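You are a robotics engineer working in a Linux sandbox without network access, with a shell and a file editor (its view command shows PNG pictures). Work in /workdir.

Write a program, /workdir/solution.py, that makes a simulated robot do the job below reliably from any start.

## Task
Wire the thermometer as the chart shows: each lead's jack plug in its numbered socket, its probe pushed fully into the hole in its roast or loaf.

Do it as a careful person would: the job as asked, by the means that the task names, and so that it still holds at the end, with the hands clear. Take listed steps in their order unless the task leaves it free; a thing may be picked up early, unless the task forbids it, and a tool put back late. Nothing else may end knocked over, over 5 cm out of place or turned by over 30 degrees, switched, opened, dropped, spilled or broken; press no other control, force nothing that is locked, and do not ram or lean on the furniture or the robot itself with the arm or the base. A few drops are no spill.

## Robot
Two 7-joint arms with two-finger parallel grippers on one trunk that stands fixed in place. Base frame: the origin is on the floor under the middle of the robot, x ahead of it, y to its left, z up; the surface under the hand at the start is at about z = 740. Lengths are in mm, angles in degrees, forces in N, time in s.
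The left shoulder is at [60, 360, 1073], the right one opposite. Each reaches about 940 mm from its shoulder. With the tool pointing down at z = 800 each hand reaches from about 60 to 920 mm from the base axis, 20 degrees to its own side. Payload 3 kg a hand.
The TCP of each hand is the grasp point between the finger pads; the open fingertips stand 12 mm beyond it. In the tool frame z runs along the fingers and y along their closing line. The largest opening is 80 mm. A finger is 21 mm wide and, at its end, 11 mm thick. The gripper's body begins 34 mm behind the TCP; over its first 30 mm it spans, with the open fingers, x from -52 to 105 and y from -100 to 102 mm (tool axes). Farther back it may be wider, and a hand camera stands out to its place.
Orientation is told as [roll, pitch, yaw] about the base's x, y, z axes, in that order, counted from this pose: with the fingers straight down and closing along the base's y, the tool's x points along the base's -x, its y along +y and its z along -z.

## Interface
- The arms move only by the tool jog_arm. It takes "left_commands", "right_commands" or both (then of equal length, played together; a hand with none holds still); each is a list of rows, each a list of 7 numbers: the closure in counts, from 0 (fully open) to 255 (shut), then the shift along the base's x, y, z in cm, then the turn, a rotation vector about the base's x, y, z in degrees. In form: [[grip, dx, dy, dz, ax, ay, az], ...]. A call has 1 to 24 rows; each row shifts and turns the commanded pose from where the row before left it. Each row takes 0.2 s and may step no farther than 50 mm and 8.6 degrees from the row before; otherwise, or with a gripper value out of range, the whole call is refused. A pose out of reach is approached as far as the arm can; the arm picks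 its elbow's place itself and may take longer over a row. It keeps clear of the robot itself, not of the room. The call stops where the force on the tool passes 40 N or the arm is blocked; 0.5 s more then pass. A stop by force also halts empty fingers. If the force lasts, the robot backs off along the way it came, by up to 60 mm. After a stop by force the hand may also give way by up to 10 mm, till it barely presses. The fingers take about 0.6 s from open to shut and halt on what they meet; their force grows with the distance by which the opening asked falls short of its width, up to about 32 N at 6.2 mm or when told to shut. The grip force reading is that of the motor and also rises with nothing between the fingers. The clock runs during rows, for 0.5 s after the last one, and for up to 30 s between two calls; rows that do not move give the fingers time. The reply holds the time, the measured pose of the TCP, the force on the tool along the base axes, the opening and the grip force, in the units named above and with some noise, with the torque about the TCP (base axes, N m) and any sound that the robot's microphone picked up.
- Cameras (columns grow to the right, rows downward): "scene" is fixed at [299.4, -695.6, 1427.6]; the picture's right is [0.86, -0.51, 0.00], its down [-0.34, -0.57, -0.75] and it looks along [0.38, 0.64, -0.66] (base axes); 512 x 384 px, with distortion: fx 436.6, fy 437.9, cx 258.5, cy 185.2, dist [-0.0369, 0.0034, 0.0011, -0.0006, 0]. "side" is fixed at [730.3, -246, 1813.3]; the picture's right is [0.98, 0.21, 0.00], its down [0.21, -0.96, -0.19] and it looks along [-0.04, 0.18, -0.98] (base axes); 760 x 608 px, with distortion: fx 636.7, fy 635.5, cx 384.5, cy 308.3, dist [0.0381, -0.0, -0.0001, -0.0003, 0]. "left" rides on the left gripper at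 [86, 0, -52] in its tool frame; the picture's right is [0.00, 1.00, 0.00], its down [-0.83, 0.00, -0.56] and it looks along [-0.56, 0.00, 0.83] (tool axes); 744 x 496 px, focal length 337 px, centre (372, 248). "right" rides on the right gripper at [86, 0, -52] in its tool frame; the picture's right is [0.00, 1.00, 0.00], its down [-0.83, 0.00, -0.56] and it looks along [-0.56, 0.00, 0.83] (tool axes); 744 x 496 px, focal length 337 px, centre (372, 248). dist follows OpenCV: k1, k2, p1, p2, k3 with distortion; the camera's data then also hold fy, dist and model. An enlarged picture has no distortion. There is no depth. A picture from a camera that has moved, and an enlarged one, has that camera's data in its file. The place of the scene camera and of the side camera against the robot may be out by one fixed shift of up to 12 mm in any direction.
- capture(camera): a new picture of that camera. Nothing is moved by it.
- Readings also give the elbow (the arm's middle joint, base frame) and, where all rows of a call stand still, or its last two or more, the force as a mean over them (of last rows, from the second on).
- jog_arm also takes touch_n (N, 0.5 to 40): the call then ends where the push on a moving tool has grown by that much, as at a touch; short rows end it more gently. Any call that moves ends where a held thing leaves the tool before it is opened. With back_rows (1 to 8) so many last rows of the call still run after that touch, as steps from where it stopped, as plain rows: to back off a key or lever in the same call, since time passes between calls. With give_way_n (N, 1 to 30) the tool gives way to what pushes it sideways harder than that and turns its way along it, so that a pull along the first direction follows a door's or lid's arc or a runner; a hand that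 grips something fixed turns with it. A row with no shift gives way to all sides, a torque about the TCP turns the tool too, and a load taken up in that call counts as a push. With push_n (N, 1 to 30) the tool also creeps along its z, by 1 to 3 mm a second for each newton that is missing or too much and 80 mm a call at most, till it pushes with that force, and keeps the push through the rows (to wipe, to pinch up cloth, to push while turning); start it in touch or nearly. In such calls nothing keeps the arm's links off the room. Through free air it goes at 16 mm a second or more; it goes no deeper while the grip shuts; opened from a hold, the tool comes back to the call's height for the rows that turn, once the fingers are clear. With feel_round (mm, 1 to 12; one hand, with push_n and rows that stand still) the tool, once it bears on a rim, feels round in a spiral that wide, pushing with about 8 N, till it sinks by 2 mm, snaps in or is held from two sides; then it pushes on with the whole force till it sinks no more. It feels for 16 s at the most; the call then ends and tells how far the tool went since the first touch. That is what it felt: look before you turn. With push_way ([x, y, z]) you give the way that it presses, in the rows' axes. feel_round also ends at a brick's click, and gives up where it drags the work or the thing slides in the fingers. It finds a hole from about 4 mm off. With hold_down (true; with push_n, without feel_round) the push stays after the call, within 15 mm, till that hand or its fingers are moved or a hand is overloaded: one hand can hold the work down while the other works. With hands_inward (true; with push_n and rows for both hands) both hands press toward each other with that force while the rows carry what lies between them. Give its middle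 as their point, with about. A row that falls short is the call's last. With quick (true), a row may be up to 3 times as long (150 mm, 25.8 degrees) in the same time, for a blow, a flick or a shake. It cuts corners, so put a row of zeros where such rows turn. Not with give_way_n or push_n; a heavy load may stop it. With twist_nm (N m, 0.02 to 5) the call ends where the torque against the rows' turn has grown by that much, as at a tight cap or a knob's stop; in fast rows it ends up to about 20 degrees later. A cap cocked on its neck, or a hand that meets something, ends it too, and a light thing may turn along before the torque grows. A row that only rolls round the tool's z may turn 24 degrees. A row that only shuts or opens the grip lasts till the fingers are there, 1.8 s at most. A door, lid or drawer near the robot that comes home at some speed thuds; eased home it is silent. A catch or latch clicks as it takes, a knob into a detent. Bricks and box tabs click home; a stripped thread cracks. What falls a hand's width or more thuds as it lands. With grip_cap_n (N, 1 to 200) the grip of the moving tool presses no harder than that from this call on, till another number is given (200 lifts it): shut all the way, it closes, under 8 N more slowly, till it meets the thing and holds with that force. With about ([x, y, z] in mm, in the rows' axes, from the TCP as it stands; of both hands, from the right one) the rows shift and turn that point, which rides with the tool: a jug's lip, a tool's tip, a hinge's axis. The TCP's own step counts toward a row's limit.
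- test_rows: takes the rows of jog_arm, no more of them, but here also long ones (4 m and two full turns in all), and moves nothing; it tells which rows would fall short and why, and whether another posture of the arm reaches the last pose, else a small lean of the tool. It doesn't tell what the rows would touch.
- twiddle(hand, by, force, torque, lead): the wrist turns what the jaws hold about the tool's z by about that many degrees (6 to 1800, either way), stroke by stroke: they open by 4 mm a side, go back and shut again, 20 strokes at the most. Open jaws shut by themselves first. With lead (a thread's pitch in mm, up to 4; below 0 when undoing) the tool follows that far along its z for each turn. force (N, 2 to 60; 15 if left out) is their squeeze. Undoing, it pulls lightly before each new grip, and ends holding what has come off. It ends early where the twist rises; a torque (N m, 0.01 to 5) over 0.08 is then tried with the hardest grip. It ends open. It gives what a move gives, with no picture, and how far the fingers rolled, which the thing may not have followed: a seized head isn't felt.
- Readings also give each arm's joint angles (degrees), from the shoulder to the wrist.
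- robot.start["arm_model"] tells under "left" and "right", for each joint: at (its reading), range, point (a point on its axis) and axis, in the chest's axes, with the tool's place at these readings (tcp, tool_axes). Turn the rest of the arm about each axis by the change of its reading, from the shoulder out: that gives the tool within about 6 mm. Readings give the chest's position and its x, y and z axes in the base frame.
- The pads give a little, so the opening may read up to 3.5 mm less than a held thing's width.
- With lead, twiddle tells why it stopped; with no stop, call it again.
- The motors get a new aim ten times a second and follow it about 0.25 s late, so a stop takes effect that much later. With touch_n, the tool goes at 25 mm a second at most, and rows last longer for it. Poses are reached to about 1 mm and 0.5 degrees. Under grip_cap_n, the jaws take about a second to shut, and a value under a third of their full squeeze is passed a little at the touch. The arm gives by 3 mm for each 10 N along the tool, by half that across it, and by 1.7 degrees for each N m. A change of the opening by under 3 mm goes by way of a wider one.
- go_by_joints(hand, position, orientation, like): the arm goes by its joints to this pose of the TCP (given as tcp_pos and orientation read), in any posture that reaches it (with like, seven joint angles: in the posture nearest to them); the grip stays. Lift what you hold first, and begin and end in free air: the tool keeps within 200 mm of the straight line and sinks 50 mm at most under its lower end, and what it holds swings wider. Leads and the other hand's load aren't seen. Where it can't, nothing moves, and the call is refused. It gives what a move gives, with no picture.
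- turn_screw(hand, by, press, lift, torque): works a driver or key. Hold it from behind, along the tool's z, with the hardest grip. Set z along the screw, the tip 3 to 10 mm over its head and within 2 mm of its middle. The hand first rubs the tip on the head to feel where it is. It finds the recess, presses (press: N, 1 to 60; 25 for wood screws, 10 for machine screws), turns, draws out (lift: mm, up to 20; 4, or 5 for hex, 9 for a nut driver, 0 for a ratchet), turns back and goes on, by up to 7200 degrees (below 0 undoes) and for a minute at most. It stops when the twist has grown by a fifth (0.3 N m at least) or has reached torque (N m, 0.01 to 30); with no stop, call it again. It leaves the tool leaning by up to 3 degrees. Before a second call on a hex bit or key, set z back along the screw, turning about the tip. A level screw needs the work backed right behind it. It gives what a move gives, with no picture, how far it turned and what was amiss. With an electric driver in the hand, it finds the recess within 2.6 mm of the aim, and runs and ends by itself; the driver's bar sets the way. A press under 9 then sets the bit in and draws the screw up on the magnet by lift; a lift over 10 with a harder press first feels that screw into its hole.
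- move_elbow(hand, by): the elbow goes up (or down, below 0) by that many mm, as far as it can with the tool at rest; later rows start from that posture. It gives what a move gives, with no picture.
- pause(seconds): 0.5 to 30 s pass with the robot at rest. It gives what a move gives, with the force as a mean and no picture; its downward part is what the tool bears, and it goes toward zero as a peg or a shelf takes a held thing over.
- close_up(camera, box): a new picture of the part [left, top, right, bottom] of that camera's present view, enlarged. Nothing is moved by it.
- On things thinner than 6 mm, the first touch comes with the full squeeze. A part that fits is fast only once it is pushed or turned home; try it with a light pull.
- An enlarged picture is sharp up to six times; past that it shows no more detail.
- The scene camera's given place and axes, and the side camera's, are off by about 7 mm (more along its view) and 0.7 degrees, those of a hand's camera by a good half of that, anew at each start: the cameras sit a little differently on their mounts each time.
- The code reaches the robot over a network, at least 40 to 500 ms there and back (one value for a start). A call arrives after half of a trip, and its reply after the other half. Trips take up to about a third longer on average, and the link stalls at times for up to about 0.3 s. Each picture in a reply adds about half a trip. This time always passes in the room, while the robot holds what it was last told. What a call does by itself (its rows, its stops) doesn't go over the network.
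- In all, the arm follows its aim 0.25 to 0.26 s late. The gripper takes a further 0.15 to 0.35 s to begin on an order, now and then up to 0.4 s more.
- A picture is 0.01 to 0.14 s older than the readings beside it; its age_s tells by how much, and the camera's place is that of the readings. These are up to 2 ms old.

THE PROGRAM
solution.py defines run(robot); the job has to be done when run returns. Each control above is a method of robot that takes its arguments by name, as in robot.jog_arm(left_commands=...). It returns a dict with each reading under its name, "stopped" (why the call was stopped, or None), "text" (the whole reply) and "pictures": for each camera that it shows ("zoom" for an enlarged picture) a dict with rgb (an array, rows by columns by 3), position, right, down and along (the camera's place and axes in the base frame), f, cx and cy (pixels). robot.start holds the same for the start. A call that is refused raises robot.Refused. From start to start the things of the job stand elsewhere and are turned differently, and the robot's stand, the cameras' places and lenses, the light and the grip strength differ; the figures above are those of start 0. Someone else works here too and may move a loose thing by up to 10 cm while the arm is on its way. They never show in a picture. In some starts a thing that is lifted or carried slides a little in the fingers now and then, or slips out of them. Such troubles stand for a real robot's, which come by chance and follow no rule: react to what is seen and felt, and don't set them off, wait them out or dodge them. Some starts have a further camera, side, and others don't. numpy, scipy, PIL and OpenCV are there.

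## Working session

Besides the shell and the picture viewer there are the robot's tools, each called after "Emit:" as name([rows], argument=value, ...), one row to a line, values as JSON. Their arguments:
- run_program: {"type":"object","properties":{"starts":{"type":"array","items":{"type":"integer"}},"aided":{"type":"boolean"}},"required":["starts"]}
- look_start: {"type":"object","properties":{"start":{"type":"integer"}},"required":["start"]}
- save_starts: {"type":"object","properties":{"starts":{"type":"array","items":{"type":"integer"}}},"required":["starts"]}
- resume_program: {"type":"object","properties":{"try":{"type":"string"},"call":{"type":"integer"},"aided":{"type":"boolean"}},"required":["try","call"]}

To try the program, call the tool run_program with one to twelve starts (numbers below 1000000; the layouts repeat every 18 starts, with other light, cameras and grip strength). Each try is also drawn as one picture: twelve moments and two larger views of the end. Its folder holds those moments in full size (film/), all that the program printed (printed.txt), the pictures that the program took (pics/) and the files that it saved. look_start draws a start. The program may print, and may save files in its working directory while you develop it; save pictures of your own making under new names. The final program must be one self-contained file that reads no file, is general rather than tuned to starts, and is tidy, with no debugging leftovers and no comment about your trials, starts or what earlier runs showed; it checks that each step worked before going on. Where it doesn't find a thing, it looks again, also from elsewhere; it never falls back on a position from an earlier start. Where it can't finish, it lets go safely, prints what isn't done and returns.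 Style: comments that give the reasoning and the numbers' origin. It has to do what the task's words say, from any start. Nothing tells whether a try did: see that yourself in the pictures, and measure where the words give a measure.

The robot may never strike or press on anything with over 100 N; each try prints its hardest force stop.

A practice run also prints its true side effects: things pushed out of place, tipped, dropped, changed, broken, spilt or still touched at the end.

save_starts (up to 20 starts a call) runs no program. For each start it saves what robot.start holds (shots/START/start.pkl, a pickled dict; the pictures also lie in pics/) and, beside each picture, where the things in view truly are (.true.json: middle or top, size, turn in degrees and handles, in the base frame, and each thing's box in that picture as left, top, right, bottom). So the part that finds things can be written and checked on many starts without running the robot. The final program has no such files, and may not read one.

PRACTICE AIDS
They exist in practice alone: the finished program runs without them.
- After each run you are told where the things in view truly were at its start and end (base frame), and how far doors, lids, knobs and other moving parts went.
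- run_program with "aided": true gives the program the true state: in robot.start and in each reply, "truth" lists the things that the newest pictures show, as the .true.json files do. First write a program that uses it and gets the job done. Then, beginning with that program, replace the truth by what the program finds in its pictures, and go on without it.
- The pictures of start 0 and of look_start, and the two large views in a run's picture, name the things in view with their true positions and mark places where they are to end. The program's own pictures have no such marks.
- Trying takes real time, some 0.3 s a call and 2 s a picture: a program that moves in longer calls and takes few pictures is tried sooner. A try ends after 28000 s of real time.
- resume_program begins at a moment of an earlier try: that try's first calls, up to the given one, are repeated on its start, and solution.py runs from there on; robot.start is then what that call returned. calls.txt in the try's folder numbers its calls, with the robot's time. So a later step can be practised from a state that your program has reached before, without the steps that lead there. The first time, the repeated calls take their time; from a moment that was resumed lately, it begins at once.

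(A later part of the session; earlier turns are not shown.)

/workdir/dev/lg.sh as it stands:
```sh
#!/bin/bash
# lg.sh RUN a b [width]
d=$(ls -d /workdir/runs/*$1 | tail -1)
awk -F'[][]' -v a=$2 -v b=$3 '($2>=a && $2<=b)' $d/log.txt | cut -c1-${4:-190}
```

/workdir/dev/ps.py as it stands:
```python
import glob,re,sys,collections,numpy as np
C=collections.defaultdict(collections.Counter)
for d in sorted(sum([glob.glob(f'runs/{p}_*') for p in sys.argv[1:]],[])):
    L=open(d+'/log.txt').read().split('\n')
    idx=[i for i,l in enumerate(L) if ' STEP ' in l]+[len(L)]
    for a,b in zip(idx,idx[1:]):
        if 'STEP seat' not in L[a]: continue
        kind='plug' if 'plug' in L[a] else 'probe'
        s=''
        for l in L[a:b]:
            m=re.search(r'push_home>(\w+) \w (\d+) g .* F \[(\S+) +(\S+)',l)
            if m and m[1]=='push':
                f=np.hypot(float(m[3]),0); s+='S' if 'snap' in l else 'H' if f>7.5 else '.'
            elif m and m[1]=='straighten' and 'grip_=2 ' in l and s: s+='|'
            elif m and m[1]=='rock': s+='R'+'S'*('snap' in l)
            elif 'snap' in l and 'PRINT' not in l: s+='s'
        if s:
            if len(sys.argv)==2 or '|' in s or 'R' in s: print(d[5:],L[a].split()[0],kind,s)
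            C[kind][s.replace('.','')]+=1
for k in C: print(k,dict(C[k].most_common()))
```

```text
[880] blue probe: the hand met something above it
[956] All four leads are wired.
16:s-yl 88:s-bl 187:s-rl 277:s-rl 369:s-rl 460:m-yr 479:s-rl 548:m-bl 567:s-bl 620:r-gl 633:m-br 655:s-gl 725:s-yr 778:s-rr 823:s-gr 874:s-br 889:m-br 908:s-br

start 78: the program ran to its end; ended at 2252 s after 1155 calls; force stops 0; side effects: none; picture: runs/041_start78/film.png
truly, at the start (base frame, mm): blue probe lead middle [643.0, -60.0, 743.0]; blue jack plug middle [633.0, 210.0, 746.0], turned -177.0 degrees; blue probe middle [670.0, -354.0, 747.0], turned 3.0 degrees; yellow probe lead middle [608.0, 81.0, 742.0]; yellow jack plug middle [624.0, -189.0, 746.0], turned -174.0 degrees; yellow probe middle [592.0, 377.0, 747.0], turned 2.0 degrees; green probe lead middle [646.0, -19.0, 742.0]; green jack plug middle [634.0, -287.0, 746.0], turned -176.0 degrees; green probe middle [672.0, 274.0, 747.0], turned -6.0 degrees; red probe lead middle [583.0, -85.0, 742.0]; red jack plug middle [580.0, 186.0, 746.0], turned -177.0 degrees; red probe middle [587.0, -381.0, 747.0], turned 0.0 degrees; bread loaf middle [853.0, 199.0, 794.0], turned -85.0 degrees; beef roast middle [834.0, 338.0, 786.0], turned -85.0 degrees; meat loaf middle [838.0, -313.0, 780.0], turned -88.0 degrees; grey thermometer middle [815.0, 8.0, 804.0], turned -91.0 degrees
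truly, at the end (base frame, mm): blue probe lead middle [681.0, -41.0, 758.0]; blue jack plug middle [795.0, 67.0, 788.0], turned -93.0 degrees; blue probe middle [746.0, -176.0, 785.0], turned -88.0 degrees; yellow probe lead middle [638.0, 82.0, 761.0]; yellow jack plug middle [793.0, 29.0, 788.0], turned -94.0 degrees; yellow probe middle [771.0, 193.0, 785.0], turned -85.0 degrees; green probe lead middle [675.0, 128.0, 758.0]; green jack plug middle [791.0, -9.0, 788.0], turned 85.0 degrees; green probe middle [753.0, 332.0, 785.0], turned 94.0 degrees; red probe lead middle [634.0, -164.0, 759.0]; red jack plug middle [788.0, -47.0, 788.0], turned -93.0 degrees; red probe middle [752.0, -316.0, 785.0], turned -88.0 degrees; beef roast middle [835.0, 338.0, 786.0], turned -86.0 degrees; meat loaf middle [839.0, -313.0, 780.0], turned -88.0 degrees; pork roast middle [831.0, -173.0, 782.0], turned -88.0 degrees; bread loaf middle [860.0, 200.0, 794.0], turned -85.0 degrees
[90] blue plug: it did not snap home
[314] red plug: it did not snap home
[412] blue plug: it did not snap home
[502] red plug: it did not snap home
[670] red plug: it did not snap home
[1028] blue probe: it could not be lined up
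[1155] All four leads are wired.
16:s-bl 108:s-gl 162:s-yl 241:s-rl 332:s-bl 430:s-rl 520:s-bl 589:s-rl 688:s-rl 769:s-yr 831:m-rr 852:r-br 865:r-gr 878:s-gr 926:m-br 945:m-rr 966:s-br 1040:s-br 1094:s-rr

start 79: the program ran to its end; ended at 1566 s after 798 calls; force stops 1, the hardest at 40 N; side effects: none; picture: runs/041_start79/film.png
truly, at the start (base frame, mm): blue probe lead middle [623.0, 105.0, 742.0]; blue jack plug middle [606.0, 375.0, 746.0], turned -172.0 degrees; blue probe middle [650.0, -189.0, 747.0], turned 3.0 degrees; yellow probe lead middle [542.0, 108.0, 742.0]; yellow jack plug middle [547.0, -163.0, 746.0], turned -177.0 degrees; yellow probe middle [536.0, 404.0, 747.0], turned 0.0 degrees; green probe lead middle [680.0, 108.0, 742.0]; green jack plug middle [683.0, -163.0, 746.0], turned -178.0 degrees; green probe middle [677.0, 404.0, 747.0], turned 0.0 degrees; red probe lead middle [632.0, 21.0, 743.0]; red jack plug middle [660.0, 283.0, 746.0], turned -163.0 degrees; red probe middle [589.0, -271.0, 747.0], turned -10.0 degrees; beef roast middle [819.0, 348.0, 786.0], turned -90.0 degrees; bread loaf middle [826.0, 207.0, 794.0], turned -90.0 degrees; small trussed chicken middle [628.0, 574.0, 785.0], turned -90.0 degrees; roasting tin middle [824.0, 277.0, 749.0], turned -90.0 degrees
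truly, at the end (base frame, mm): blue probe lead middle [672.0, -73.0, 760.0]; blue jack plug middle [755.0, 65.0, 788.0], turned 90.0 degrees; blue probe middle [740.0, -183.0, 785.0], turned -85.0 degrees; yellow probe lead middle [616.0, 73.0, 759.0]; yellow jack plug middle [755.0, 27.0, 788.0], turned -89.0 degrees; yellow probe middle [741.0, 209.0, 785.0], turned 89.0 degrees; green probe lead middle [636.0, 149.0, 757.0]; green jack plug middle [756.0, -11.0, 788.0], turned -168.0 degrees; green probe middle [738.0, 348.0, 785.0], turned -90.0 degrees; red probe lead middle [674.0, -142.0, 763.0]; red jack plug middle [758.0, -49.0, 788.0], turned -90.0 degrees; red probe middle [753.0, -323.0, 785.0], turned 95.0 degrees; beef roast middle [820.0, 347.0, 786.0], turned -90.0 degrees; bread loaf middle [830.0, 208.0, 794.0], turned -91.0 degrees; meat loaf middle [839.0, -315.0, 780.0], turned -85.0 degrees; pork roast middle [824.0, -176.0, 782.0], turned -85.0 degrees
[147] yellow plug: it did not snap home
[666] yellow probe: it slipped out of the fingers
[798] All four leads are wired.
16:s-bl 76:s-yl 165:m-yr 188:s-yl 252:m-br 273:r-gl 286:s-gl 341:m-yr 362:r-rl 375:s-rl 448:r-br 461:m-rr 482:r-gr 495:s-gr 544:m-rr 565:s-rr 632:m-br 651:s-yr 678:s-br 740:s-yr

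start 80: the program ran to its end; ended at 4397 s after 2239 calls; force stops 0; side effects: none; picture: runs/041_start80/film.png
truly, at the start (base frame, mm): blue probe lead middle [647.0, 11.0, 742.0]; blue jack plug middle [650.0, 282.0, 746.0], turned -179.0 degrees; blue probe middle [645.0, -285.0, 747.0], turned -1.0 degrees; yellow probe lead middle [549.0, 6.0, 742.0]; yellow jack plug middle [547.0, -265.0, 746.0], turned 180.0 degrees; yellow probe middle [553.0, 302.0, 747.0], turned -1.0 degrees; green probe lead middle [686.0, -111.0, 742.0]; green jack plug middle [696.0, -382.0, 746.0], turned -176.0 degrees; green probe middle [676.0, 185.0, 747.0], turned 1.0 degrees; red probe lead middle [571.0, -135.0, 742.0]; red jack plug middle [540.0, 134.0, 746.0], turned -85.0 degrees; red probe middle [603.0, -429.0, 747.0], turned 5.0 degrees; bread loaf middle [842.0, 151.0, 794.0], turned -94.0 degrees; beef roast middle [845.0, 291.0, 786.0], turned -94.0 degrees; roasting tin middle [845.0, 221.0, 749.0], turned -94.0 degrees; grey thermometer middle [826.0, -36.0, 804.0], turned -85.0 degrees
truly, at the end (base frame, mm): blue probe lead middle [632.0, 64.0, 744.0]; blue jack plug middle [673.0, 203.0, 747.0], turned -133.0 degrees; blue probe middle [596.0, -186.0, 748.0], turned 132.0 degrees; yellow probe lead middle [731.0, -82.0, 759.0]; yellow jack plug middle [883.0, -27.0, 788.0], turned 110.0 degrees; yellow probe middle [643.0, 119.0, 748.0], turned -167.0 degrees; green probe lead middle [696.0, -129.0, 756.0]; green jack plug middle [741.0, -130.0, 747.0], turned 87.0 degrees; green probe middle [698.0, 96.0, 748.0], turned -20.0 degrees; red probe lead middle [640.0, -159.0, 749.0]; red jack plug middle [752.0, 20.0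, 747.0], turned -85.0 degrees; red probe middle [617.0, -418.0, 748.0], turned 15.0 degrees; bread loaf middle [842.0, 151.0, 794.0], turned -94.0 degrees; beef roast middle [845.0, 291.0, 786.0], turned -94.0 degrees; pork roast middle [849.0, -227.0, 782.0], turned -84.0 degrees; meat loaf middle [866.0, -365.0, 780.0], turned -84.0 degrees
[91] yellow plug: it did not snap home
[184] blue plug: it did not snap home
[275] red plug: it did not snap home
[362] yellow plug: it did not snap home
[448] blue plug: it did not snap home
[540] red plug: it did not snap home
[638] green plug: it did not snap home
[718] green plug: it did not snap home
[880] blue plug: it did not snap home
[964] red plug: it did not snap home
[1072] blue plug: it did not snap home
[1158] blue plug: it did not snap home
[1273] red plug: it did not snap home
[1363] red plug: it did not snap home
[1477] green plug: it did not snap home
[1497] blue plug: no hand reaches both it and its place
[1588] red plug: it did not snap home
[1691] green plug: it did not snap home
[1783] red plug: it did not snap home
[1886] green plug: it did not snap home
[1908] red plug: no hand reaches both it and its place
[1945] blue plug: no hand reaches both it and its place
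[1978] green plug: no hand reaches both it and its place
[2019] green plug: no hand reaches both it and its place
[2055] red plug: no hand reaches both it and its place
[2094] green plug: no hand reaches both it and its place
[2133] red plug: no hand reaches both it and its place
[2156] blue plug: a finger landed on something
[2199] green plug: no hand reaches both it and its place
[2237] blue plug: no hand reaches both it and its place
[2239] Not done: the blue plug
[2239] Not done: the blue probe
[2239] Not done: the yellow probe
[2239] Not done: the green plug
[2239] Not done: the green probe
[2239] Not done: the red plug
[2239] Not done: the red probe
16:s-yl 109:s-bl 202:s-rl 293:s-yl 380:s-bl 466:s-rl 558:r-gl 571:s-gl 656:s-gl 736:s-yl 807:s-bl 898:s-rl 982:m-yr 1003:s-bl 1090:s-bl 1176:m-rl 1195:s-rl 1291:s-rl 1381:m-br 1400:s-gl 1495:s-bl 1513:s-rl 1606:r-gl 1619:s-gl 1709:s-rl 1801:m-gl 1820:s-gl 1904:s-rl 1924:m-bl 1943:s-bl 1961:r-gl 1974:s-gl 1994:m-gl 2015:s-gl 2035:m-rl 2053:s-rl 2071:m-gl 2090:s-gl 2110:m-rl 2129:s-rl 2149:m-rl 2174:m-gl 2195:s-gl 2215:m-bl 2235:s-bl

start 81: the program ran to its end; ended at 1125 s after 528 calls; force stops 0; side effects: none; picture: runs/041_start81/film.png
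truly, at the start (base frame, mm): blue probe lead middle [645.0, -9.0, 742.0]; blue jack plug middle [646.0, 254.0, 746.0], turned -167.0 degrees; blue probe middle [648.0, -300.0, 747.0], turned 4.0 degrees; yellow probe lead middle [629.0, 43.0, 743.0]; yellow jack plug middle [665.0, -223.0, 746.0], turned -179.0 degrees; yellow probe middle [632.0, 333.0, 747.0], turned -15.0 degrees; green probe lead middle [694.0, 65.0, 742.0]; green jack plug middle [693.0, -206.0, 746.0], turned -179.0 degrees; green probe middle [697.0, 361.0, 747.0], turned -1.0 degrees; red probe lead middle [558.0, -18.0, 742.0]; red jack plug middle [534.0, 252.0, 746.0], turned -173.0 degrees; red probe middle [584.0, -313.0, 747.0], turned 4.0 degrees; bread loaf middle [844.0, 209.0, 794.0], turned -88.0 degrees; beef roast middle [831.0, 348.0, 786.0], turned -88.0 degrees; pork roast middle [857.0, -193.0, 782.0], turned -96.0 degrees
truly, at the end (base frame, mm): blue probe lead middle [698.0, -41.0, 759.0]; blue jack plug middle [761.0, 64.0, 788.0], turned -76.0 degrees; blue probe middle [774.0, -184.0, 785.0], turned 143.0 degrees; yellow probe lead middle [665.0, 49.0, 761.0]; yellow jack plug middle [768.0, 26.0, 788.0], turned -79.0 degrees; yellow probe middle [756.0, 204.0, 785.0], turned -87.0 degrees; green probe lead middle [673.0, 124.0, 761.0]; green jack plug middle [775.0, -11.0, 788.0], turned -87.0 degrees; green probe middle [751.0, 344.0, 785.0], turned -87.0 degrees; red probe lead middle [646.0, -144.0, 758.0]; red jack plug middle [783.0, -48.0, 788.0], turned -78.0 degrees; red probe middle [757.0, -323.0, 785.0], turned -97.0 degrees; beef roast middle [833.0, 348.0, 786.0], turned -88.0 degrees; bread loaf middle [846.0, 208.0, 794.0], turned -87.0 degrees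; meat loaf middle [845.0, -332.0, 780.0], turned -96.0 degrees; pork roast middle [858.0, -193.0, 782.0], turned -96.0 degrees
[528] All four leads are wired.
16:s-rl 74:r-bl 87:s-bl 158:m-br 179:m-yl 199:s-yl 252:r-gl 265:s-gl 320:s-br 367:s-yr 414:s-rr 460:r-gr 473:s-gr

start 82: the program ran to its end; ended at 4728 s after 2240 calls; force stops 0; side effects: none; picture: runs/041_start82/film.png
truly, at the start (base frame, mm): blue probe lead middle [659.0, -19.0, 742.0]; blue jack plug middle [662.0, 252.0, 746.0], turned -179.0 degrees; blue probe middle [657.0, -315.0, 747.0], turned -1.0 degrees; yellow probe lead middle [553.0, 119.0, 742.0]; yellow jack plug middle [535.0, -151.0, 746.0], turned 178.0 degrees; yellow probe middle [573.0, 414.0, 747.0], turned -5.0 degrees; green probe lead middle [679.0, 111.0, 742.0]; green jack plug middle [669.0, -160.0, 746.0], turned 180.0 degrees; green probe middle [690.0, 406.0, 747.0], turned -3.0 degrees; red probe lead middle [569.0, -19.0, 742.0]; red jack plug middle [590.0, 251.0, 746.0], turned 178.0 degrees; red probe middle [547.0, -314.0, 747.0], turned -5.0 degrees; pork roast middle [820.0, -126.0, 782.0], turned -90.0 degrees; meat loaf middle [823.0, -266.0, 780.0], turned -90.0 degrees; roasting tin middle [823.0, -196.0, 749.0], turned -90.0 degrees; bread loaf middle [825.0, 244.0, 794.0], turned -90.0 degrees
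truly, at the end (base frame, mm): blue probe lead middle [624.0, -44.0, 747.0]; blue jack plug middle [704.0, 141.0, 746.0], turned 177.0 degrees; blue probe middle [647.0, -316.0, 748.0], turned -164.0 degrees; yellow probe lead middle [538.0, 128.0, 743.0]; yellow jack plug middle [690.0, 7.0, 747.0], turned -82.0 degrees; yellow probe middle [560.0, 395.0, 748.0], turned -21.0 degrees; green probe lead middle [635.0, 88.0, 742.0]; green jack plug middle [626.0, -183.0, 747.0], turned -1.0 degrees; green probe middle [692.0, 376.0, 748.0], turned -22.0 degrees; red probe lead middle [623.0, -31.0, 746.0]; red jack plug middle [653.0, 200.0, 747.0], turned -134.0 degrees; red probe middle [553.0, -313.0, 748.0], turned 165.0 degrees; beef roast middle [819.0, 384.0, 786.0], turned -90.0 degrees; meat loaf middle [823.0, -266.0, 780.0], turned -90.0 degrees; pork roast middle [820.0, -126.0, 782.0], turned -90.0 degrees; bread loaf middle [832.0, 236.0, 794.0], turned -85.0 degrees
[80] yellow plug: it did not snap home
[173] red plug: it did not snap home
[259] yellow plug: it did not snap home
[347] red plug: it did not snap home
[453] green plug: it did not snap home
[542] green plug: it did not snap home
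[662] blue plug: it did not snap home
[739] blue plug: the pin did not find the socket
[771]   laid down short of its place: it slipped out of the fingers
[772] yellow plug: it can't be made out in the fingers
[860] red plug: it did not snap home
[952] blue plug: it did not snap home
[1047] red plug: it did not snap home
[1135] blue plug: it did not snap home
[1229] blue plug: it did not snap home
[1252] blue plug: it is not where it was seen
[1343] yellow plug: it did not snap home
[1431] red plug: it did not snap home
[1534] yellow plug: it did not snap home
[1573] green plug: no hand reaches both it and its place
[1664] yellow plug: it did not snap home
[1686] yellow plug: no hand reaches both it and its place
[1727] yellow plug: no hand reaches both it and its place
[1748] red plug: it is not where it was seen
[1773] green plug: a finger landed on something
[1870] red plug: it did not snap home
[1971] yellow plug: the pin did not find the socket
[1993] yellow plug: no hand reaches both it and its place
[2020] blue plug: a finger landed on something
[2053] red plug: it caught on something while it was carried
[2076] green plug: no hand reaches both it and its place
[2113] blue plug: no hand reaches both it and its place
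[2135] green plug: no hand reaches both it and its place
[2174] blue plug: no hand reaches both it and its place
[2211] blue plug: no hand reaches both it and its place
[2236] green plug: a finger landed on something
[2240] Not done: the blue plug
[2240] Not done: the blue probe
[2240] Not done: the yellow plug
[2240] Not done: the yellow probe
[2240] Not done: the green plug
[2240] Not done: the green probe
[2240] Not done: the red plug
[2240] Not done: the red probe
16:s-yl 98:s-rl 191:s-yl 277:s-rl 365:r-gl 378:s-gl 471:s-gl 560:m-rl 581:r-bl 594:s-bl 686:s-bl 757:s-yl 790:s-rl 878:s-bl 970:s-rl 1065:s-bl 1153:s-bl 1247:s-bl 1269:s-yl 1361:s-rl 1449:s-yl 1552:r-gl 1565:s-gl 1589:s-yl 1682:s-yl 1702:m-yl 1723:s-yl 1743:m-bl 1766:m-gl 1791:r-rl 1804:s-rl 1888:m-yl 1907:s-yl 1989:s-yl 2009:m-bl 2038:m-rl 2070:s-gl 2092:m-bl 2111:s-bl 2129:s-gl 2151:m-bl 2172:s-bl 2190:m-bl 2209:s-bl 2227:m-gl

start 83: the program ran to its end; ended at 4691 s after 2328 calls; force stops 0; side effects: th red lead jack on the floor; th red lead probe on the floor; picture: runs/041_start83/film.png
truly, at the start (base frame, mm): blue probe lead middle [650.0, 39.0, 742.0]; blue jack plug middle [644.0, 310.0, 746.0], turned -177.0 degrees; blue probe middle [657.0, -256.0, 747.0], turned 0.0 degrees; yellow probe lead middle [615.0, 107.0, 742.0]; yellow jack plug middle [626.0, -164.0, 746.0], turned -177.0 degrees; yellow probe middle [605.0, 403.0, 747.0], turned 1.0 degrees; green probe lead middle [684.0, 21.0, 742.0]; green jack plug middle [693.0, -250.0, 746.0], turned -176.0 degrees; green probe middle [674.0, 317.0, 747.0], turned 1.0 degrees; red probe lead middle [578.0, -60.0, 742.0]; red jack plug middle [602.0, 210.0, 746.0], turned 175.0 degrees; red probe middle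 [548.0, -355.0, 747.0], turned -7.0 degrees; bread loaf middle [841.0, 208.0, 794.0], turned -84.0 degrees; beef roast middle [818.0, 346.0, 786.0], turned -84.0 degrees; meat loaf middle [839.0, -333.0, 780.0], turned -99.0 degrees; grey thermometer middle [809.0, 17.0, 804.0], turned -86.0 degrees
truly, at the end (base frame, mm): blue probe lead middle [661.0, -32.0, 763.0]; blue jack plug middle [822.0, 61.0, 788.0], turned 98.0 degrees; blue probe middle [775.0, -181.0, 785.0], turned -100.0 degrees; yellow probe lead middle [664.0, 93.0, 758.0]; yellow jack plug middle [833.0, 24.0, 788.0], turned -66.0 degrees; yellow probe middle [754.0, 199.0, 785.0], turned -85.0 degrees; green probe lead middle [685.0, 124.0, 759.0]; green jack plug middle [844.0, -12.0, 788.0], turned -107.0 degrees; green probe middle [737.0, 337.0, 785.0], turned -83.0 degrees; red probe lead middle [437.0, -320.0, 12.0]; red jack plug middle [461.0, -503.0, 10.0], turned -39.0 degrees; red probe middle [391.0, -41.0, 8.0], turned 3.0 degrees; beef roast middle [819.0, 346.0, 786.0], turned -84.0 degrees; bread loaf middle [843.0, 209.0, 794.0], turned -84.0 degrees; meat loaf middle [839.0, -333.0, 780.0], turned -99.0 degrees; pork roast middle [859.0, -194.0, 782.0], turned -99.0 degrees
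[89] yellow plug: it did not snap home
[182] red plug: it did not snap home
[275] yellow plug: it did not snap home
[360] red plug: it did not snap home
[643] yellow plug: it did not snap home
[733] red plug: it did not snap home
[819] yellow plug: it did not snap home
[911] red plug: it did not snap home
[995] yellow plug: it did not snap home
[1082] red plug: it did not snap home
[1168] yellow plug: it did not snap home
[1255] red plug: it did not snap home
[1364] yellow plug: it did not snap home
[1457] red plug: it did not snap home
[1479] yellow plug: it is not where it was seen
[1569] red plug: it did not snap home
[1613] red plug: it has slid or tipped too far in the fingers
[1639] red plug: it is not where it was seen
[1661] yellow plug: it is not where it was seen
[1685] red plug: it is not where it was seen
[1781] red plug: it can't be made out in the fingers
[1826] red plug: it can't be made out in the fingers
[1871] red plug: it can't be made out in the fingers
[1902] red plug: it can't be made out in the fingers
[1933] red plug: it can't be made out in the fingers
[1965] red plug: it can't be made out in the fingers
[1998] red plug: it can't be made out in the fingers
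[2087] red plug: it did not snap home
[2328] Not done: the red plug
[2328] Not done: the red probe
16:s-yl 107:s-rl 200:s-yl 293:s-rl 378:r-bl 390:s-bl 454:m-br 475:r-gl 488:s-gl 571:s-yl 661:s-rl 751:s-yl 837:s-rl 929:s-yl 1013:s-rl 1100:s-yl 1186:s-rl 1273:m-rr 1292:s-yl 1382:s-rl 1475:s-yl 1496:s-rl 1587:s-rl 1631:s-rl 1656:s-yl 1678:s-rl 1702:s-yl 1755:s-rl 1799:s-rl 1844:s-rl 1889:s-rl 1920:s-rl 1951:s-rl 1983:s-rl 2016:s-rl 2115:s-yr 2178:s-br 2234:r-gr 2257:s-gr

start 84: the program ran to its end; ended at 7279 s after 3401 calls; force stops 1, the hardest at 40 N; side effects: th yellow lead jack on the floor; th yellow lead probe on the floor; th unit was pushed out of place; picture: runs/041_start84/film.png
truly, at the start (base frame, mm): blue probe lead middle [648.0, -19.0, 742.0]; blue jack plug middle [658.0, 251.0, 746.0], turned 180.0 degrees; blue probe middle [638.0, -315.0, 747.0], turned -3.0 degrees; yellow probe lead middle [543.0, -126.0, 742.0]; yellow jack plug middle [548.0, -397.0, 746.0], turned -177.0 degrees; yellow probe middle [538.0, 170.0, 747.0], turned 0.0 degrees; green probe lead middle [682.0, -189.0, 742.0]; green jack plug middle [695.0, -460.0, 746.0], turned -176.0 degrees; green probe middle [670.0, 107.0, 747.0], turned 2.0 degrees; red probe lead middle [598.0, -159.0, 742.0]; red jack plug middle [601.0, 112.0, 746.0], turned -179.0 degrees; red probe middle [595.0, -455.0, 747.0], turned -1.0 degrees; beef roast middle [839.0, 227.0, 786.0], turned -90.0 degrees; bread loaf middle [847.0, 87.0, 794.0], turned -90.0 degrees; small trussed chicken middle [628.0, 474.0, 785.0], turned -90.0 degrees; roasting tin middle [844.0, 157.0, 749.0], turned -90.0 degrees
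truly, at the end (base frame, mm): blue probe lead middle [577.0, -56.0, 743.0]; blue jack plug middle [688.0, 65.0, 747.0], turned -84.0 degrees; blue probe middle [646.0, -315.0, 748.0], turned -161.0 degrees; yellow probe lead middle [425.0, 417.0, 3.0]; yellow jack plug middle [477.0, 682.0, 7.0], turned 160.0 degrees; yellow probe middle [385.0, 124.0, 8.0], turned 172.0 degrees; green probe lead middle [736.0, -47.0, 749.0]; green jack plug middle [906.0, -106.0, 788.0], turned -87.0 degrees; green probe middle [641.0, 203.0, 748.0], turned -4.0 degrees; red probe lead middle [626.0, -188.0, 753.0]; red jack plug middle [646.0, 23.0, 747.0], turned -147.0 degrees; red probe middle [596.0, -466.0, 748.0], turned 172.0 degrees; beef roast middle [839.0, 229.0, 786.0], turned -90.0 degrees; bread loaf middle [849.0, 91.0, 794.0], turned -90.0 degrees; meat loaf middle [874.0, -416.0, 780.0], turned -91.0 degrees; roasting tin middle [844.0, 158.0, 749.0], turned -90.0 degrees
[87] yellow plug: it did not snap home
[199] red plug: it did not snap home
[289] yellow plug: it did not snap home
[381] red plug: it did not snap home
[483] green plug: it did not snap home
[574] green plug: it did not snap home
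[663] yellow plug: it did not snap home
[764] blue plug: it did not snap home
[859] blue plug: it did not snap home
[949] red plug: it did not snap home
[969] blue plug: no hand reaches both it and its place
[1054] green plug: it did not snap home
[1143] yellow plug: it did not snap home
[1176] red plug: it is no longer in the fingers
[1177] Going by the last sight, since it slipped out of the fingers
[1320] yellow plug: it did not snap home
[1405] red plug: it could not be lined up
[1491] yellow plug: it did not snap home
[1576] yellow plug: it did not snap home
[1675] yellow plug: it did not snap home
[1778] red plug: it did not snap home
[1839] blue plug: no hand reaches both it and its place
[1988] blue plug: it did not snap home
[2086] blue plug: it did not snap home
[2188] blue plug: it did not snap home
[2312] red plug: it could not be lined up
[2407] red plug: it could not be lined up
[2439] blue plug: no hand reaches both it and its place
[2546] red plug: it did not snap home
[2578] yellow plug: no hand reaches both it and its place
[2684] red plug: it did not snap home
[2717] yellow plug: the hand met something on its way down
[2834] red plug: it did not snap home
[2864] red plug: no hand reaches both it and its place
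[2895] yellow plug: the hand met something on its way down
[3369] blue plug: it did not snap home
[3383] Going by the last sight, since the thermometer was not found
[3399] blue plug: no hand reaches both it and its place
[3401] Not done: the blue plug
[3401] Not done: the blue probe
[3401] Not done: the yellow plug
[3401] Not done: the yellow probe
[3401] Not done: the green probe
[3401] Not done: the red plug
[3401] Not done: the red probe
20:s-yl 105:m-yr 124:s-rl 217:s-yl 307:s-rl 399:r-gl 412:s-gl 501:s-gl 592:s-yl 681:r-bl 694:s-bl 782:s-bl 877:s-rl 967:s-bl 985:s-gl 1072:s-yl 1161:s-rl 1183:s-gl 1252:s-yl 1338:s-rl 1423:s-yl 1509:s-yl 1594:s-yl 1703:s-rl 1806:m-bl 1837:s-bl 1865:r-rl 1888:m-bl 1917:s-bl 2016:s-bl 2114:s-bl 2216:m-gr 2245:s-rl 2340:s-rl 2435:s-bl 2465:s-rl 2574:s-yl 2604:s-rl 2712:m-yl 2744:s-rl 2862:s-rl 2890:m-yl 2922:m-bl 2952:s-bl 3397:s-bl

start 85: the program ran to its end; ended at 4627 s after 2098 calls; force stops 0; side effects: none; picture: runs/041_start85/film.png
truly, at the start (base frame, mm): blue probe lead middle [652.0, -31.0, 743.0]; blue jack plug middle [661.0, 238.0, 746.0], turned -90.0 degrees; blue probe middle [662.0, -325.0, 747.0], turned -1.0 degrees; yellow probe lead middle [559.0, -2.0, 742.0]; yellow jack plug middle [558.0, -273.0, 746.0], turned -179.0 degrees; yellow probe middle [562.0, 294.0, 747.0], turned -1.0 degrees; green probe lead middle [659.0, 44.0, 743.0]; green jack plug middle [676.0, -225.0, 746.0], turned -174.0 degrees; green probe middle [647.0, 338.0, 747.0], turned 0.0 degrees; red probe lead middle [585.0, -102.0, 742.0]; red jack plug middle [611.0, 168.0, 746.0], turned 176.0 degrees; red probe middle [556.0, -396.0, 747.0], turned -6.0 degrees; pork roast middle [848.0, -182.0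, 782.0], turned -94.0 degrees; meat loaf middle [840.0, -321.0, 780.0], turned -94.0 degrees; beef roast middle [825.0, 339.0, 786.0], turned -81.0 degrees; roasting tin middle [845.0, -252.0, 749.0], turned -94.0 degrees
truly, at the end (base frame, mm): blue probe lead middle [672.0, -32.0, 746.0]; blue jack plug middle [700.0, 37.0, 748.0], turned 138.0 degrees; blue probe middle [676.0, -307.0, 748.0], turned -177.0 degrees; yellow probe lead middle [541.0, -34.0, 740.0]; yellow jack plug middle [718.0, -138.0, 747.0], turned 104.0 degrees; yellow probe middle [620.0, 105.0, 751.0], turned 80.0 degrees; green probe lead middle [682.0, 71.0, 750.0]; green jack plug middle [866.0, -3.0, 788.0], turned -95.0 degrees; green probe middle [643.0, 325.0, 748.0], turned -10.0 degrees; red probe lead middle [655.0, -90.0, 749.0]; red jack plug middle [722.0, -75.0, 747.0], turned 61.0 degrees; red probe middle [651.0, -344.0, 748.0], turned 177.0 degrees; beef roast middle [825.0, 339.0, 786.0], turned -81.0 degrees; meat loaf middle [840.0, -321.0, 780.0], turned -94.0 degrees; bread loaf middle [853.0, 201.0, 794.0], turned -81.0 degrees; pork roast middle [848.0, -182.0, 782.0], turned -94.0 degrees
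[87] red plug: it did not snap home
[172] yellow plug: it did not snap home
[260] red plug: it did not snap home
[344] yellow plug: it did not snap home
[449] blue plug: it did not snap home
[548] blue plug: it did not snap home
[653] green plug: it did not snap home
[805] blue plug: it did not snap home
[898] yellow plug: it did not snap home
[981] red plug: it did not snap home
[1063] red plug: it did not snap home
[1157] yellow plug: it did not snap home
[1246] yellow plug: it did not snap home
[1336] blue plug: it did not snap home
[1430] blue plug: it did not snap home
[1519] red plug: it did not snap home
[1551] yellow plug: no hand reaches both it and its place
[1579] red plug: no hand reaches both it and its place
[1638] blue plug: it is not where it was seen
[1699] red plug: no hand reaches both it and its place
[1736] red plug: no hand reaches both it and its place
[1758] yellow plug: it is not where it was seen
[1780] yellow plug: no hand reaches both it and its place
[1823] blue plug: it is not where it was seen
[1864] red plug: no hand reaches both it and its place
[1884] yellow plug: no hand reaches both it and its place
[1926] yellow plug: no hand reaches both it and its place
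[2031] red plug: no hand reaches both it and its place
[2052] blue plug: it is not where it was seen
[2096] yellow plug: no hand reaches both it and its place
[2098] Not done: the blue plug
[2098] Not done: the blue probe
[2098] Not done: the yellow plug
[2098] Not done: the yellow probe
[2098] Not done: the green probe
[2098] Not done: the red plug
[2098] Not done: the red probe
16:s-rl 105:s-yl 190:s-rl 278:s-yl 362:r-bl 375:s-bl 477:s-bl 566:r-gl 579:s-gl 671:s-gl 736:s-bl 823:s-yl 916:s-rl 999:s-rl 1081:s-yl 1175:s-yl 1264:s-bl 1354:s-bl 1448:s-rl 1547:s-yl 1577:s-rl 1605:m-yl 1632:m-bl 1656:m-yr 1677:m-rl 1697:s-rl 1715:m-rl 1734:s-rl 1752:m-bl 1776:s-yl 1796:m-yl 1818:m-bl 1841:m-rl 1862:s-rl 1880:s-yl 1900:m-yl 1922:s-yl 1942:m-bl 1964:m-yr 1986:m-yr 2007:m-rl 2029:s-rl 2047:m-bl 2070:m-yl 2092:s-yl
```

```bash
cd /workdir && dev/lg.sh 041_start75 50 88 210 | grep -v "circ\|SOCKET"
```

```text
[50] push_home>straighten l 12 g 255 [-1.6 -0.4 -0.9] [0 -10 1] -> [729.2 65.3 796.5] [0 -34 1] F [0.6 -0.3 -0.2] w 11.9 T [743 67 788] 91
[51] push_home>squeeze l 4 g 255 [0 0 0] grip_=6 -> [729.2 65.3 796.5] [0 -34 1] F [0.8 -0.3 0.1] w 11.9 T [743 67 788] 91
[52] push_home>push l 8 g 255 [2 -0 0] -> [731.7 66.5 796.9] [0 -34 0] F [-1.6 -0.7 -0.1] w 11.9 T [745 67 787] 91
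[53] push>give_way l 2 g 255 [-0 -0.4 -0.1] -> [731.7 66.5 796.9] [0 -34 0] F [-0.7 -0.7 -0.8] w 11.9 T [745 67 787] 91
[54] push_home>push l 8 g 255 [2 -0 0] -> [733.5 66.3 796.8] [0 -34 0] F [-3.8 -0.6 -0.2] w 11.9 T [746 67 787] 92
[55] push>give_way l 2 g 255 [-0 -0.3 -0.1] -> [733.5 66.3 796.8] [0 -34 0] F [-4.3 -0.1 0.4] w 11.9 T [746 67 787] 92
[56] push_home>push l 8 g 255 [2 -0 0] -> [734.3 67.4 796.6] [0 -34 1] F [-4.7 0.3 0.1] w 11.9 T [747 66 787] 92
[57] push_home>push l 8 g 255 [2 -0 0] -> [736.3 65.8 796.2] [0 -34 1] F [-4.3 0.4 0.3] w 11.9 T [747 66 787] 93
[58] push_home>push l 8 g 255 [2 -0 0] -> [739.2 65.2 796.1] [0 -34 1] F [-3.8 0.7 0 ] w 11.9 T [747 66 787] 92
[59] push_home>push l 8 g 255 [2 -0 0] -> [739.6 66.7 796.8] [0 -34 1] F [-4.5 0.3 0.4] w 11.9 T [747 66 787] 92
[60] push_home>push l 8 g 255 [2 -0 0] -> [743 66.5 796.3] [0 -34 1] F [-3.9 -0.4 0.1] w 11.9 T [747 66 787] 92
[61] push_home>push l 8 g 255 [2 -0 0] -> [743.5 66.5 796.6] [0 -34 1] F [-4.3 -0.5 -0.2] w 11.9 T [747 67 788] 91
[62] push_home>push l 8 g 255 [2 -0 0] -> [746.6 66.7 795.5] [0 -34 1] F [-6.5 2 -0.5] w 11.9 T [748 67 788] 91
[63] push>give_way l 2 g 255 [0 0.7 -0.2] -> [746.6 66.7 795.5] [0 -34 0] F [-7 0.2 1.5] w 11.9 T [748 67 788] 91
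[64] push_home>rock l 24 g 255 [0 0 0] [0 0 0] push_=6 -> [749.9 66.7 796.7] [0 -36 1] F [-6.6 1.7 1.4] w 11.9 T [749 68 789] 90
[65] push_home>push l 8 g 255 [2 -0 0] -> [750.4 66.7 797.1] [0 -35 0] F [-9.1 3 2.2] w 12.0 T [750 68 790] 89
[66] push>give_way l 2 g 255 [0 1.1 0.9] -> [751.5 67.9 798.2] [0 -35 0] F [-8.2 1.1 1.6] w 12.0 T [750 68 790] 89
[67] push_home>push l 8 g 255 [2 -0 0] -> [753.3 69.4 799 ] [0 -35 0] F [-9.1 2.7 2.1] w 11.9 T [752 69 790] 89
[68] push>give_way l 2 g 255 [0 1 0.8] -> [753.4 69.5 799.1] [0 -35 0] F [-4.9 0.9 0.3] w 11.9 T [752 69 790] 89
[69] push_home>push l 8 g 255 [2 -0 0] -> [755 69.9 798.6] [0 -35 0] F [-8.8 2.6 1.6] w 11.9 T [754 70 790] 89
[70] push>give_way l 2 g 255 [0 0.9 0.6] -> [755.4 70 798.9] [0 -35 0] F [-8.2 1.8 0.5] w 11.9 T [755 70 791] 89
[71] push_home>rock l 24 g 255 [0 0 0] [0 0 0] push_=6 -> [756.5 71.3 798.9] [0 -35 1] F [-6 1.9 0 ] w 11.9 T [756 71 791] 87
[72] push_home>squeeze l 4 g 255 [0 0 0] grip_=200 -> [756.6 71.3 799 ] [0 -35 0] F [-5.9 2 -0.1] w 10.8 T [756 71 791] 87
[73] push_home>push l 8 g 255 [2 -0 0] -> [757.4 71.8 798.8] [0 -35 0] F [-8.1 3 1.1] w 10.8 T [757 71 791] 87
[74] push>give_way l 2 g 255 [0 1.1 0.4] -> [757.5 71.9 798.9] [0 -35 0] F [-6.3 2.5 0.5] w 10.8 T [757 71 791] 87
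[75] push_home>push l 8 g 255 [2 -0 0] -> [758.9 71.4 799.7] [0 -35 0] F [-7.8 2.1 0.6] w 10.8 T [759 72 791] 87
[76] push>give_way l 2 g 255 [0 0.8 0.2] -> [760.1 72.2 800.1] [0 -35 0] F [-6.9 1.6 -0.2] w 10.8 T [759 72 791] 87
[77] push_home>push l 8 g 255 [2 -0 0] -> [760.2 72.2 799.5] [0 -35 0] F [-8.2 3 1.7] w 10.8 T [761 73 791] 87
[78] push>give_way l 2 g 255 [0 1.1 0.6] -> [760.7 72.4 799.8] [0 -35 0] F [-7.6 0.5 -0.6] w 10.8 T [761 73 792] 87
[79] squeeze l 4 g 255 [0 0 0] grip_=200 -> [762.1 74.8 799.8] [0 -35 0] F [-7.1 1.5 0.3] w 10.8 T [761 73 792] 87
[80] l 16 g 255 [-66.2 0.1 0 ] touch=12 -> [697.3 74 799.9] [0 -35 0] F [0.3 0.2 0.3] w 10.8 T [696 73 792] 87
[81] put_back>carry l 4 g 255 [-1.8 -7.9 -6.9] [0 10 0] touch=8 -> [694.7 66 792.9] [0 -24 0] F [0.1 -0.4 -0.7] w 10.8 T [693 65 785] 77
[82] put_back>carry l 7 g 255 [-77.6 0.3 22.1] touch=8 -> [617.9 65.8 816.6] [0 -24 0] F [0.1 -0.1 -0.4] w 10.8 T [615 65 807] 77
[83] put_back>carry l 16 g 255 [-0.8 169.3 -1.6] [1 -1 91] touch=8 -> [617.2 235.5 813.7] [0 -26 91] F [-0.1 -0.4 0 ] w 10.8 T [617 233 806] 78
[84] put_back>carry l 4 g 255 [22.8 -0.4 1.3] [0 0 0] touch=8 -> [639.5 233.8 813.5] [0 -25 92] F [-0.8 0.3 0.2] w 10.8 T [639 232 807] 78
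[85] put_back>set_down l 15 g 255 [0 0 -56.5] touch=4 -> [639.4 233.4 756.9] [0 -25 92] F [-0.2 -0.5 -0.1] w 10.8 T [639 232 750] 78
[85] PRINT blue plug: it did not snap home
[86] park>open_to l 2 g 192 [0 0 0] -> [639.4 233.4 757 ] [0 -25 92] F [0 0 0] w 20.0 T [639 234 747] 90
[87] look_again>park l 8 g 192 [-10 0 143] -> [630.6 234.4 901.3] [0 -25 92] F [0.5 -0.2 0.2] w 20.0 T [639 234 747] 90
[88] park>aim_camera l 16 g 0 [12.7 54.6 100 ] [-30 29 -88] -> [642.5 287.2 1000.5] [0 12 0] F [0.6 -0.2 -0.4] w 79.7 T [639 234 747] 90
```

```bash
cd /workdir && python3 dev/ps.py 041 | tail -2 | cut -c1-1500; python3 dev/ps.py 032 | tail -2; diff <(sed -n '/^class Insertion/,/^class ProbeInsertion/p' runs/032_start61/solution.py) <(sed -n '/^class Insertion/,/^class ProbeInsertion/p' solution.py)
```

```text
plug {'RHHHRHHH': 58, 'RHHHRHH': 19, 'S': 19, 'HRHHHRHHH': 18, 'RHHRHHH': 9, 'RHHHRH': 6, 'RHHRHH': 5, 'RHHRH': 5, 'HRHHHRHH': 3, 'HHRHHHRHHH': 3, 'RS': 3, 'RHRHHH': 3, 'RHRH': 2, 'RHRHH': 2, 'HRS': 1, 'RR': 1, 'RRHH': 1, 'RHHS': 1, 'RHHR': 1, 'HS': 1, 'HRHS': 1, 'HHs': 1, 'HHS': 1, 'RHS': 1, 'HRHHRHHH': 1, 'HRHHHRS': 1, 'HRHRHHH': 1, 'RHHHR': 1, 'HHHRHHHRHHH': 1}
probe {'S': 27}
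plug {'S': 26, 'HS': 12, 's': 3, 'HHS': 2, 'HHHH|S': 2, 'HHHH|HHHHH': 1, 'HHH|HHS': 1, 'HHHH|HHHH': 1, 'HHHS': 1, 'Hs': 1}
probe {'S': 43, 'HHHH|HHHH': 1, '|S': 1, 'HHHH|HHS': 1, 'HHHH|S': 1, 'H|S': 1, 'HS': 1}
5c5,6
<     A subclass gives the `marks` of the mouth, the `least_marks` that must show, and `put_in`."""
---
>     A subclass gives the `marks` of the mouth, the `least_marks` that must show, the `stride` of
>     the push, the `slack` by which the work may retreat before it, and `start_in`."""
85c86
<     def give_way(self, load):
---
>     def give_way(self, load, least):
87c88
<         fingers or slide the work.  Returns whether there was any to speak of."""
---
>         fingers or slide the work.  Returns whether there was more of it than `least`."""
89,91c90,92
<         if np.linalg.norm(side) > 1.3:
<             self.hand.shift(np.clip(side / 3, -1, 1), settle=1)
<         return np.linalg.norm(side) > 1.3
---
>         if np.linalg.norm(side) > least:
>             self.hand.shift(np.clip(side / 2.5, -1.2, 1.2), settle=1)
>         return np.linalg.norm(side) > least
107c108
<             if not self.give_way(hand.force() - self.rest):
---
>             if not self.give_way(hand.force() - self.rest, 1.3):
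113,117c114,115
<         try:
<             hand.play([np.zeros(6)] * 4, grip_cap_n=2)
<             hand.go(position, tool, step=3, settle=2)
<         finally:
<             hand.play([np.zeros(6)] * 4, grip_cap_n=200)
---
>         hand.squeeze(2)
>         hand.go(position, tool, step=3, settle=2)
120c118
<     def push(self, goal, stride):
---
>     def push(self, goal):
122,123c120,121
<         hand, shoves = self.hand, 0
<         while self.depth() < goal and shoves < 4:
---
>         hand, shoves, stride = self.hand, 0, self.stride
>         while "snap" not in hand.heard and self.depth() < goal and shoves < 3:
127,128c125,126
<                 self.give_way(load)
<             if "snap" in hand.heard or load @ self.way < -14 or reply["stopped"]:
---
>                 self.give_way(load, 0.8)
>             if load @ self.way < -14 or reply["stopped"]:
130c128,129
<             shoves += load @ self.way < -7.5        # from there on a tin or the thermometer slides
---
>             heavy = load @ self.way < -7.5          # from there on a tin or the thermometer slides
>             shoves, stride = shoves + heavy, 2 if heavy else self.stride
133c132,138
<     def push_home(self, goal, stride):
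---
>     def rock(self, axis):
>         """An end that is canted by 3 degrees or more jams short of home.  Rocked about the mouth
>         under a push too light to slide the work, it slips on as it passes through the line."""
>         steps = [np.r_[0, 0, 0, axis * way] for way in np.repeat((0.9, -0.9, -0.9, 0.9), 6)]
>         self.hand.play(steps, push_n=6, push_way=self.way.tolist(), about=(self.target.at - self.hand.tcp).tolist())
> 
>     def push_home(self):
141,146c146,169
<         if not self.push(goal, stride):
<             # It may be canted in its mouth; in an eased grip it settles in line.
<             self.hand.shift(-3 * self.way, step=1, settle=1)
<             self.straighten(0)
<             if not self.push(self.depth() + 4 * stride + 6, stride):
<                 raise Trouble("it did not snap home")
---
>         # This grip bears the 6 to 8 N of the snap, yet lets the end pivot into line between the
>         # pads; what is left of a cant then shows as a sideways load.
>         self.hand.squeeze(6)
>         goal = (self.hand.tcp + self.target.at - self.end().tip) @ self.way + self.held.shape.point + self.slack
>         for axis in (self.target.axes[:, 1], UP):
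>             if self.push(goal):
>                 return
>             self.rock(axis)
>             goal = max(goal, self.depth() + 5)
>         self.hand.squeeze(200)
>         if not self.push(goal):
>             raise Trouble("it did not snap home")
> 
>     def regrip(self):
>         """An end that has left the fingers may stick in its mouth: take hold of it there."""
>         hand = self.hand
>         hand.open_to(open_for(self.held.shape.radius))
>         view = hand.look_at(self.end().at, 300)
>         end, quality = fit_end(view, self.end(), (6, 2, 3, 3, 5), 8, finger_mask(view, hand.opening))
>         if quality < 0.45:
>             raise Trouble("it slipped out of the fingers")
>         self.held = self.held.posed(self.held.at - 2 * self.held.way, self.held.axes)       # a longer hold
>         hand.shift(end.at - self.held.out_of(view.tcp, view.tool).at, step=2, settle=2, touch_n=4)
>         hand.open_to(0, grip_cap_n=200)
152c175,182
<             self.put_in()
---
>             try:
>                 self.start_in()
>                 self.push_home()
>             except Slipped:
>                 self.regrip()
>                 self.push_home()
>             finally:
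>                 self.hand.squeeze(200)
162a193
>     stride, slack = 2, 5
181c212
<     def put_in(self):
---
>     def start_in(self):
197,198c228,229
<                 self.push(face + 4.5, 2)    # past its tapered nose, so that the mouth holds it
<                 return self.push_home(face + PLUG.point + 5, 2)
---
>                 self.push(face + 4.5)       # past its tapered nose, so that the mouth holds it
>                 return
```

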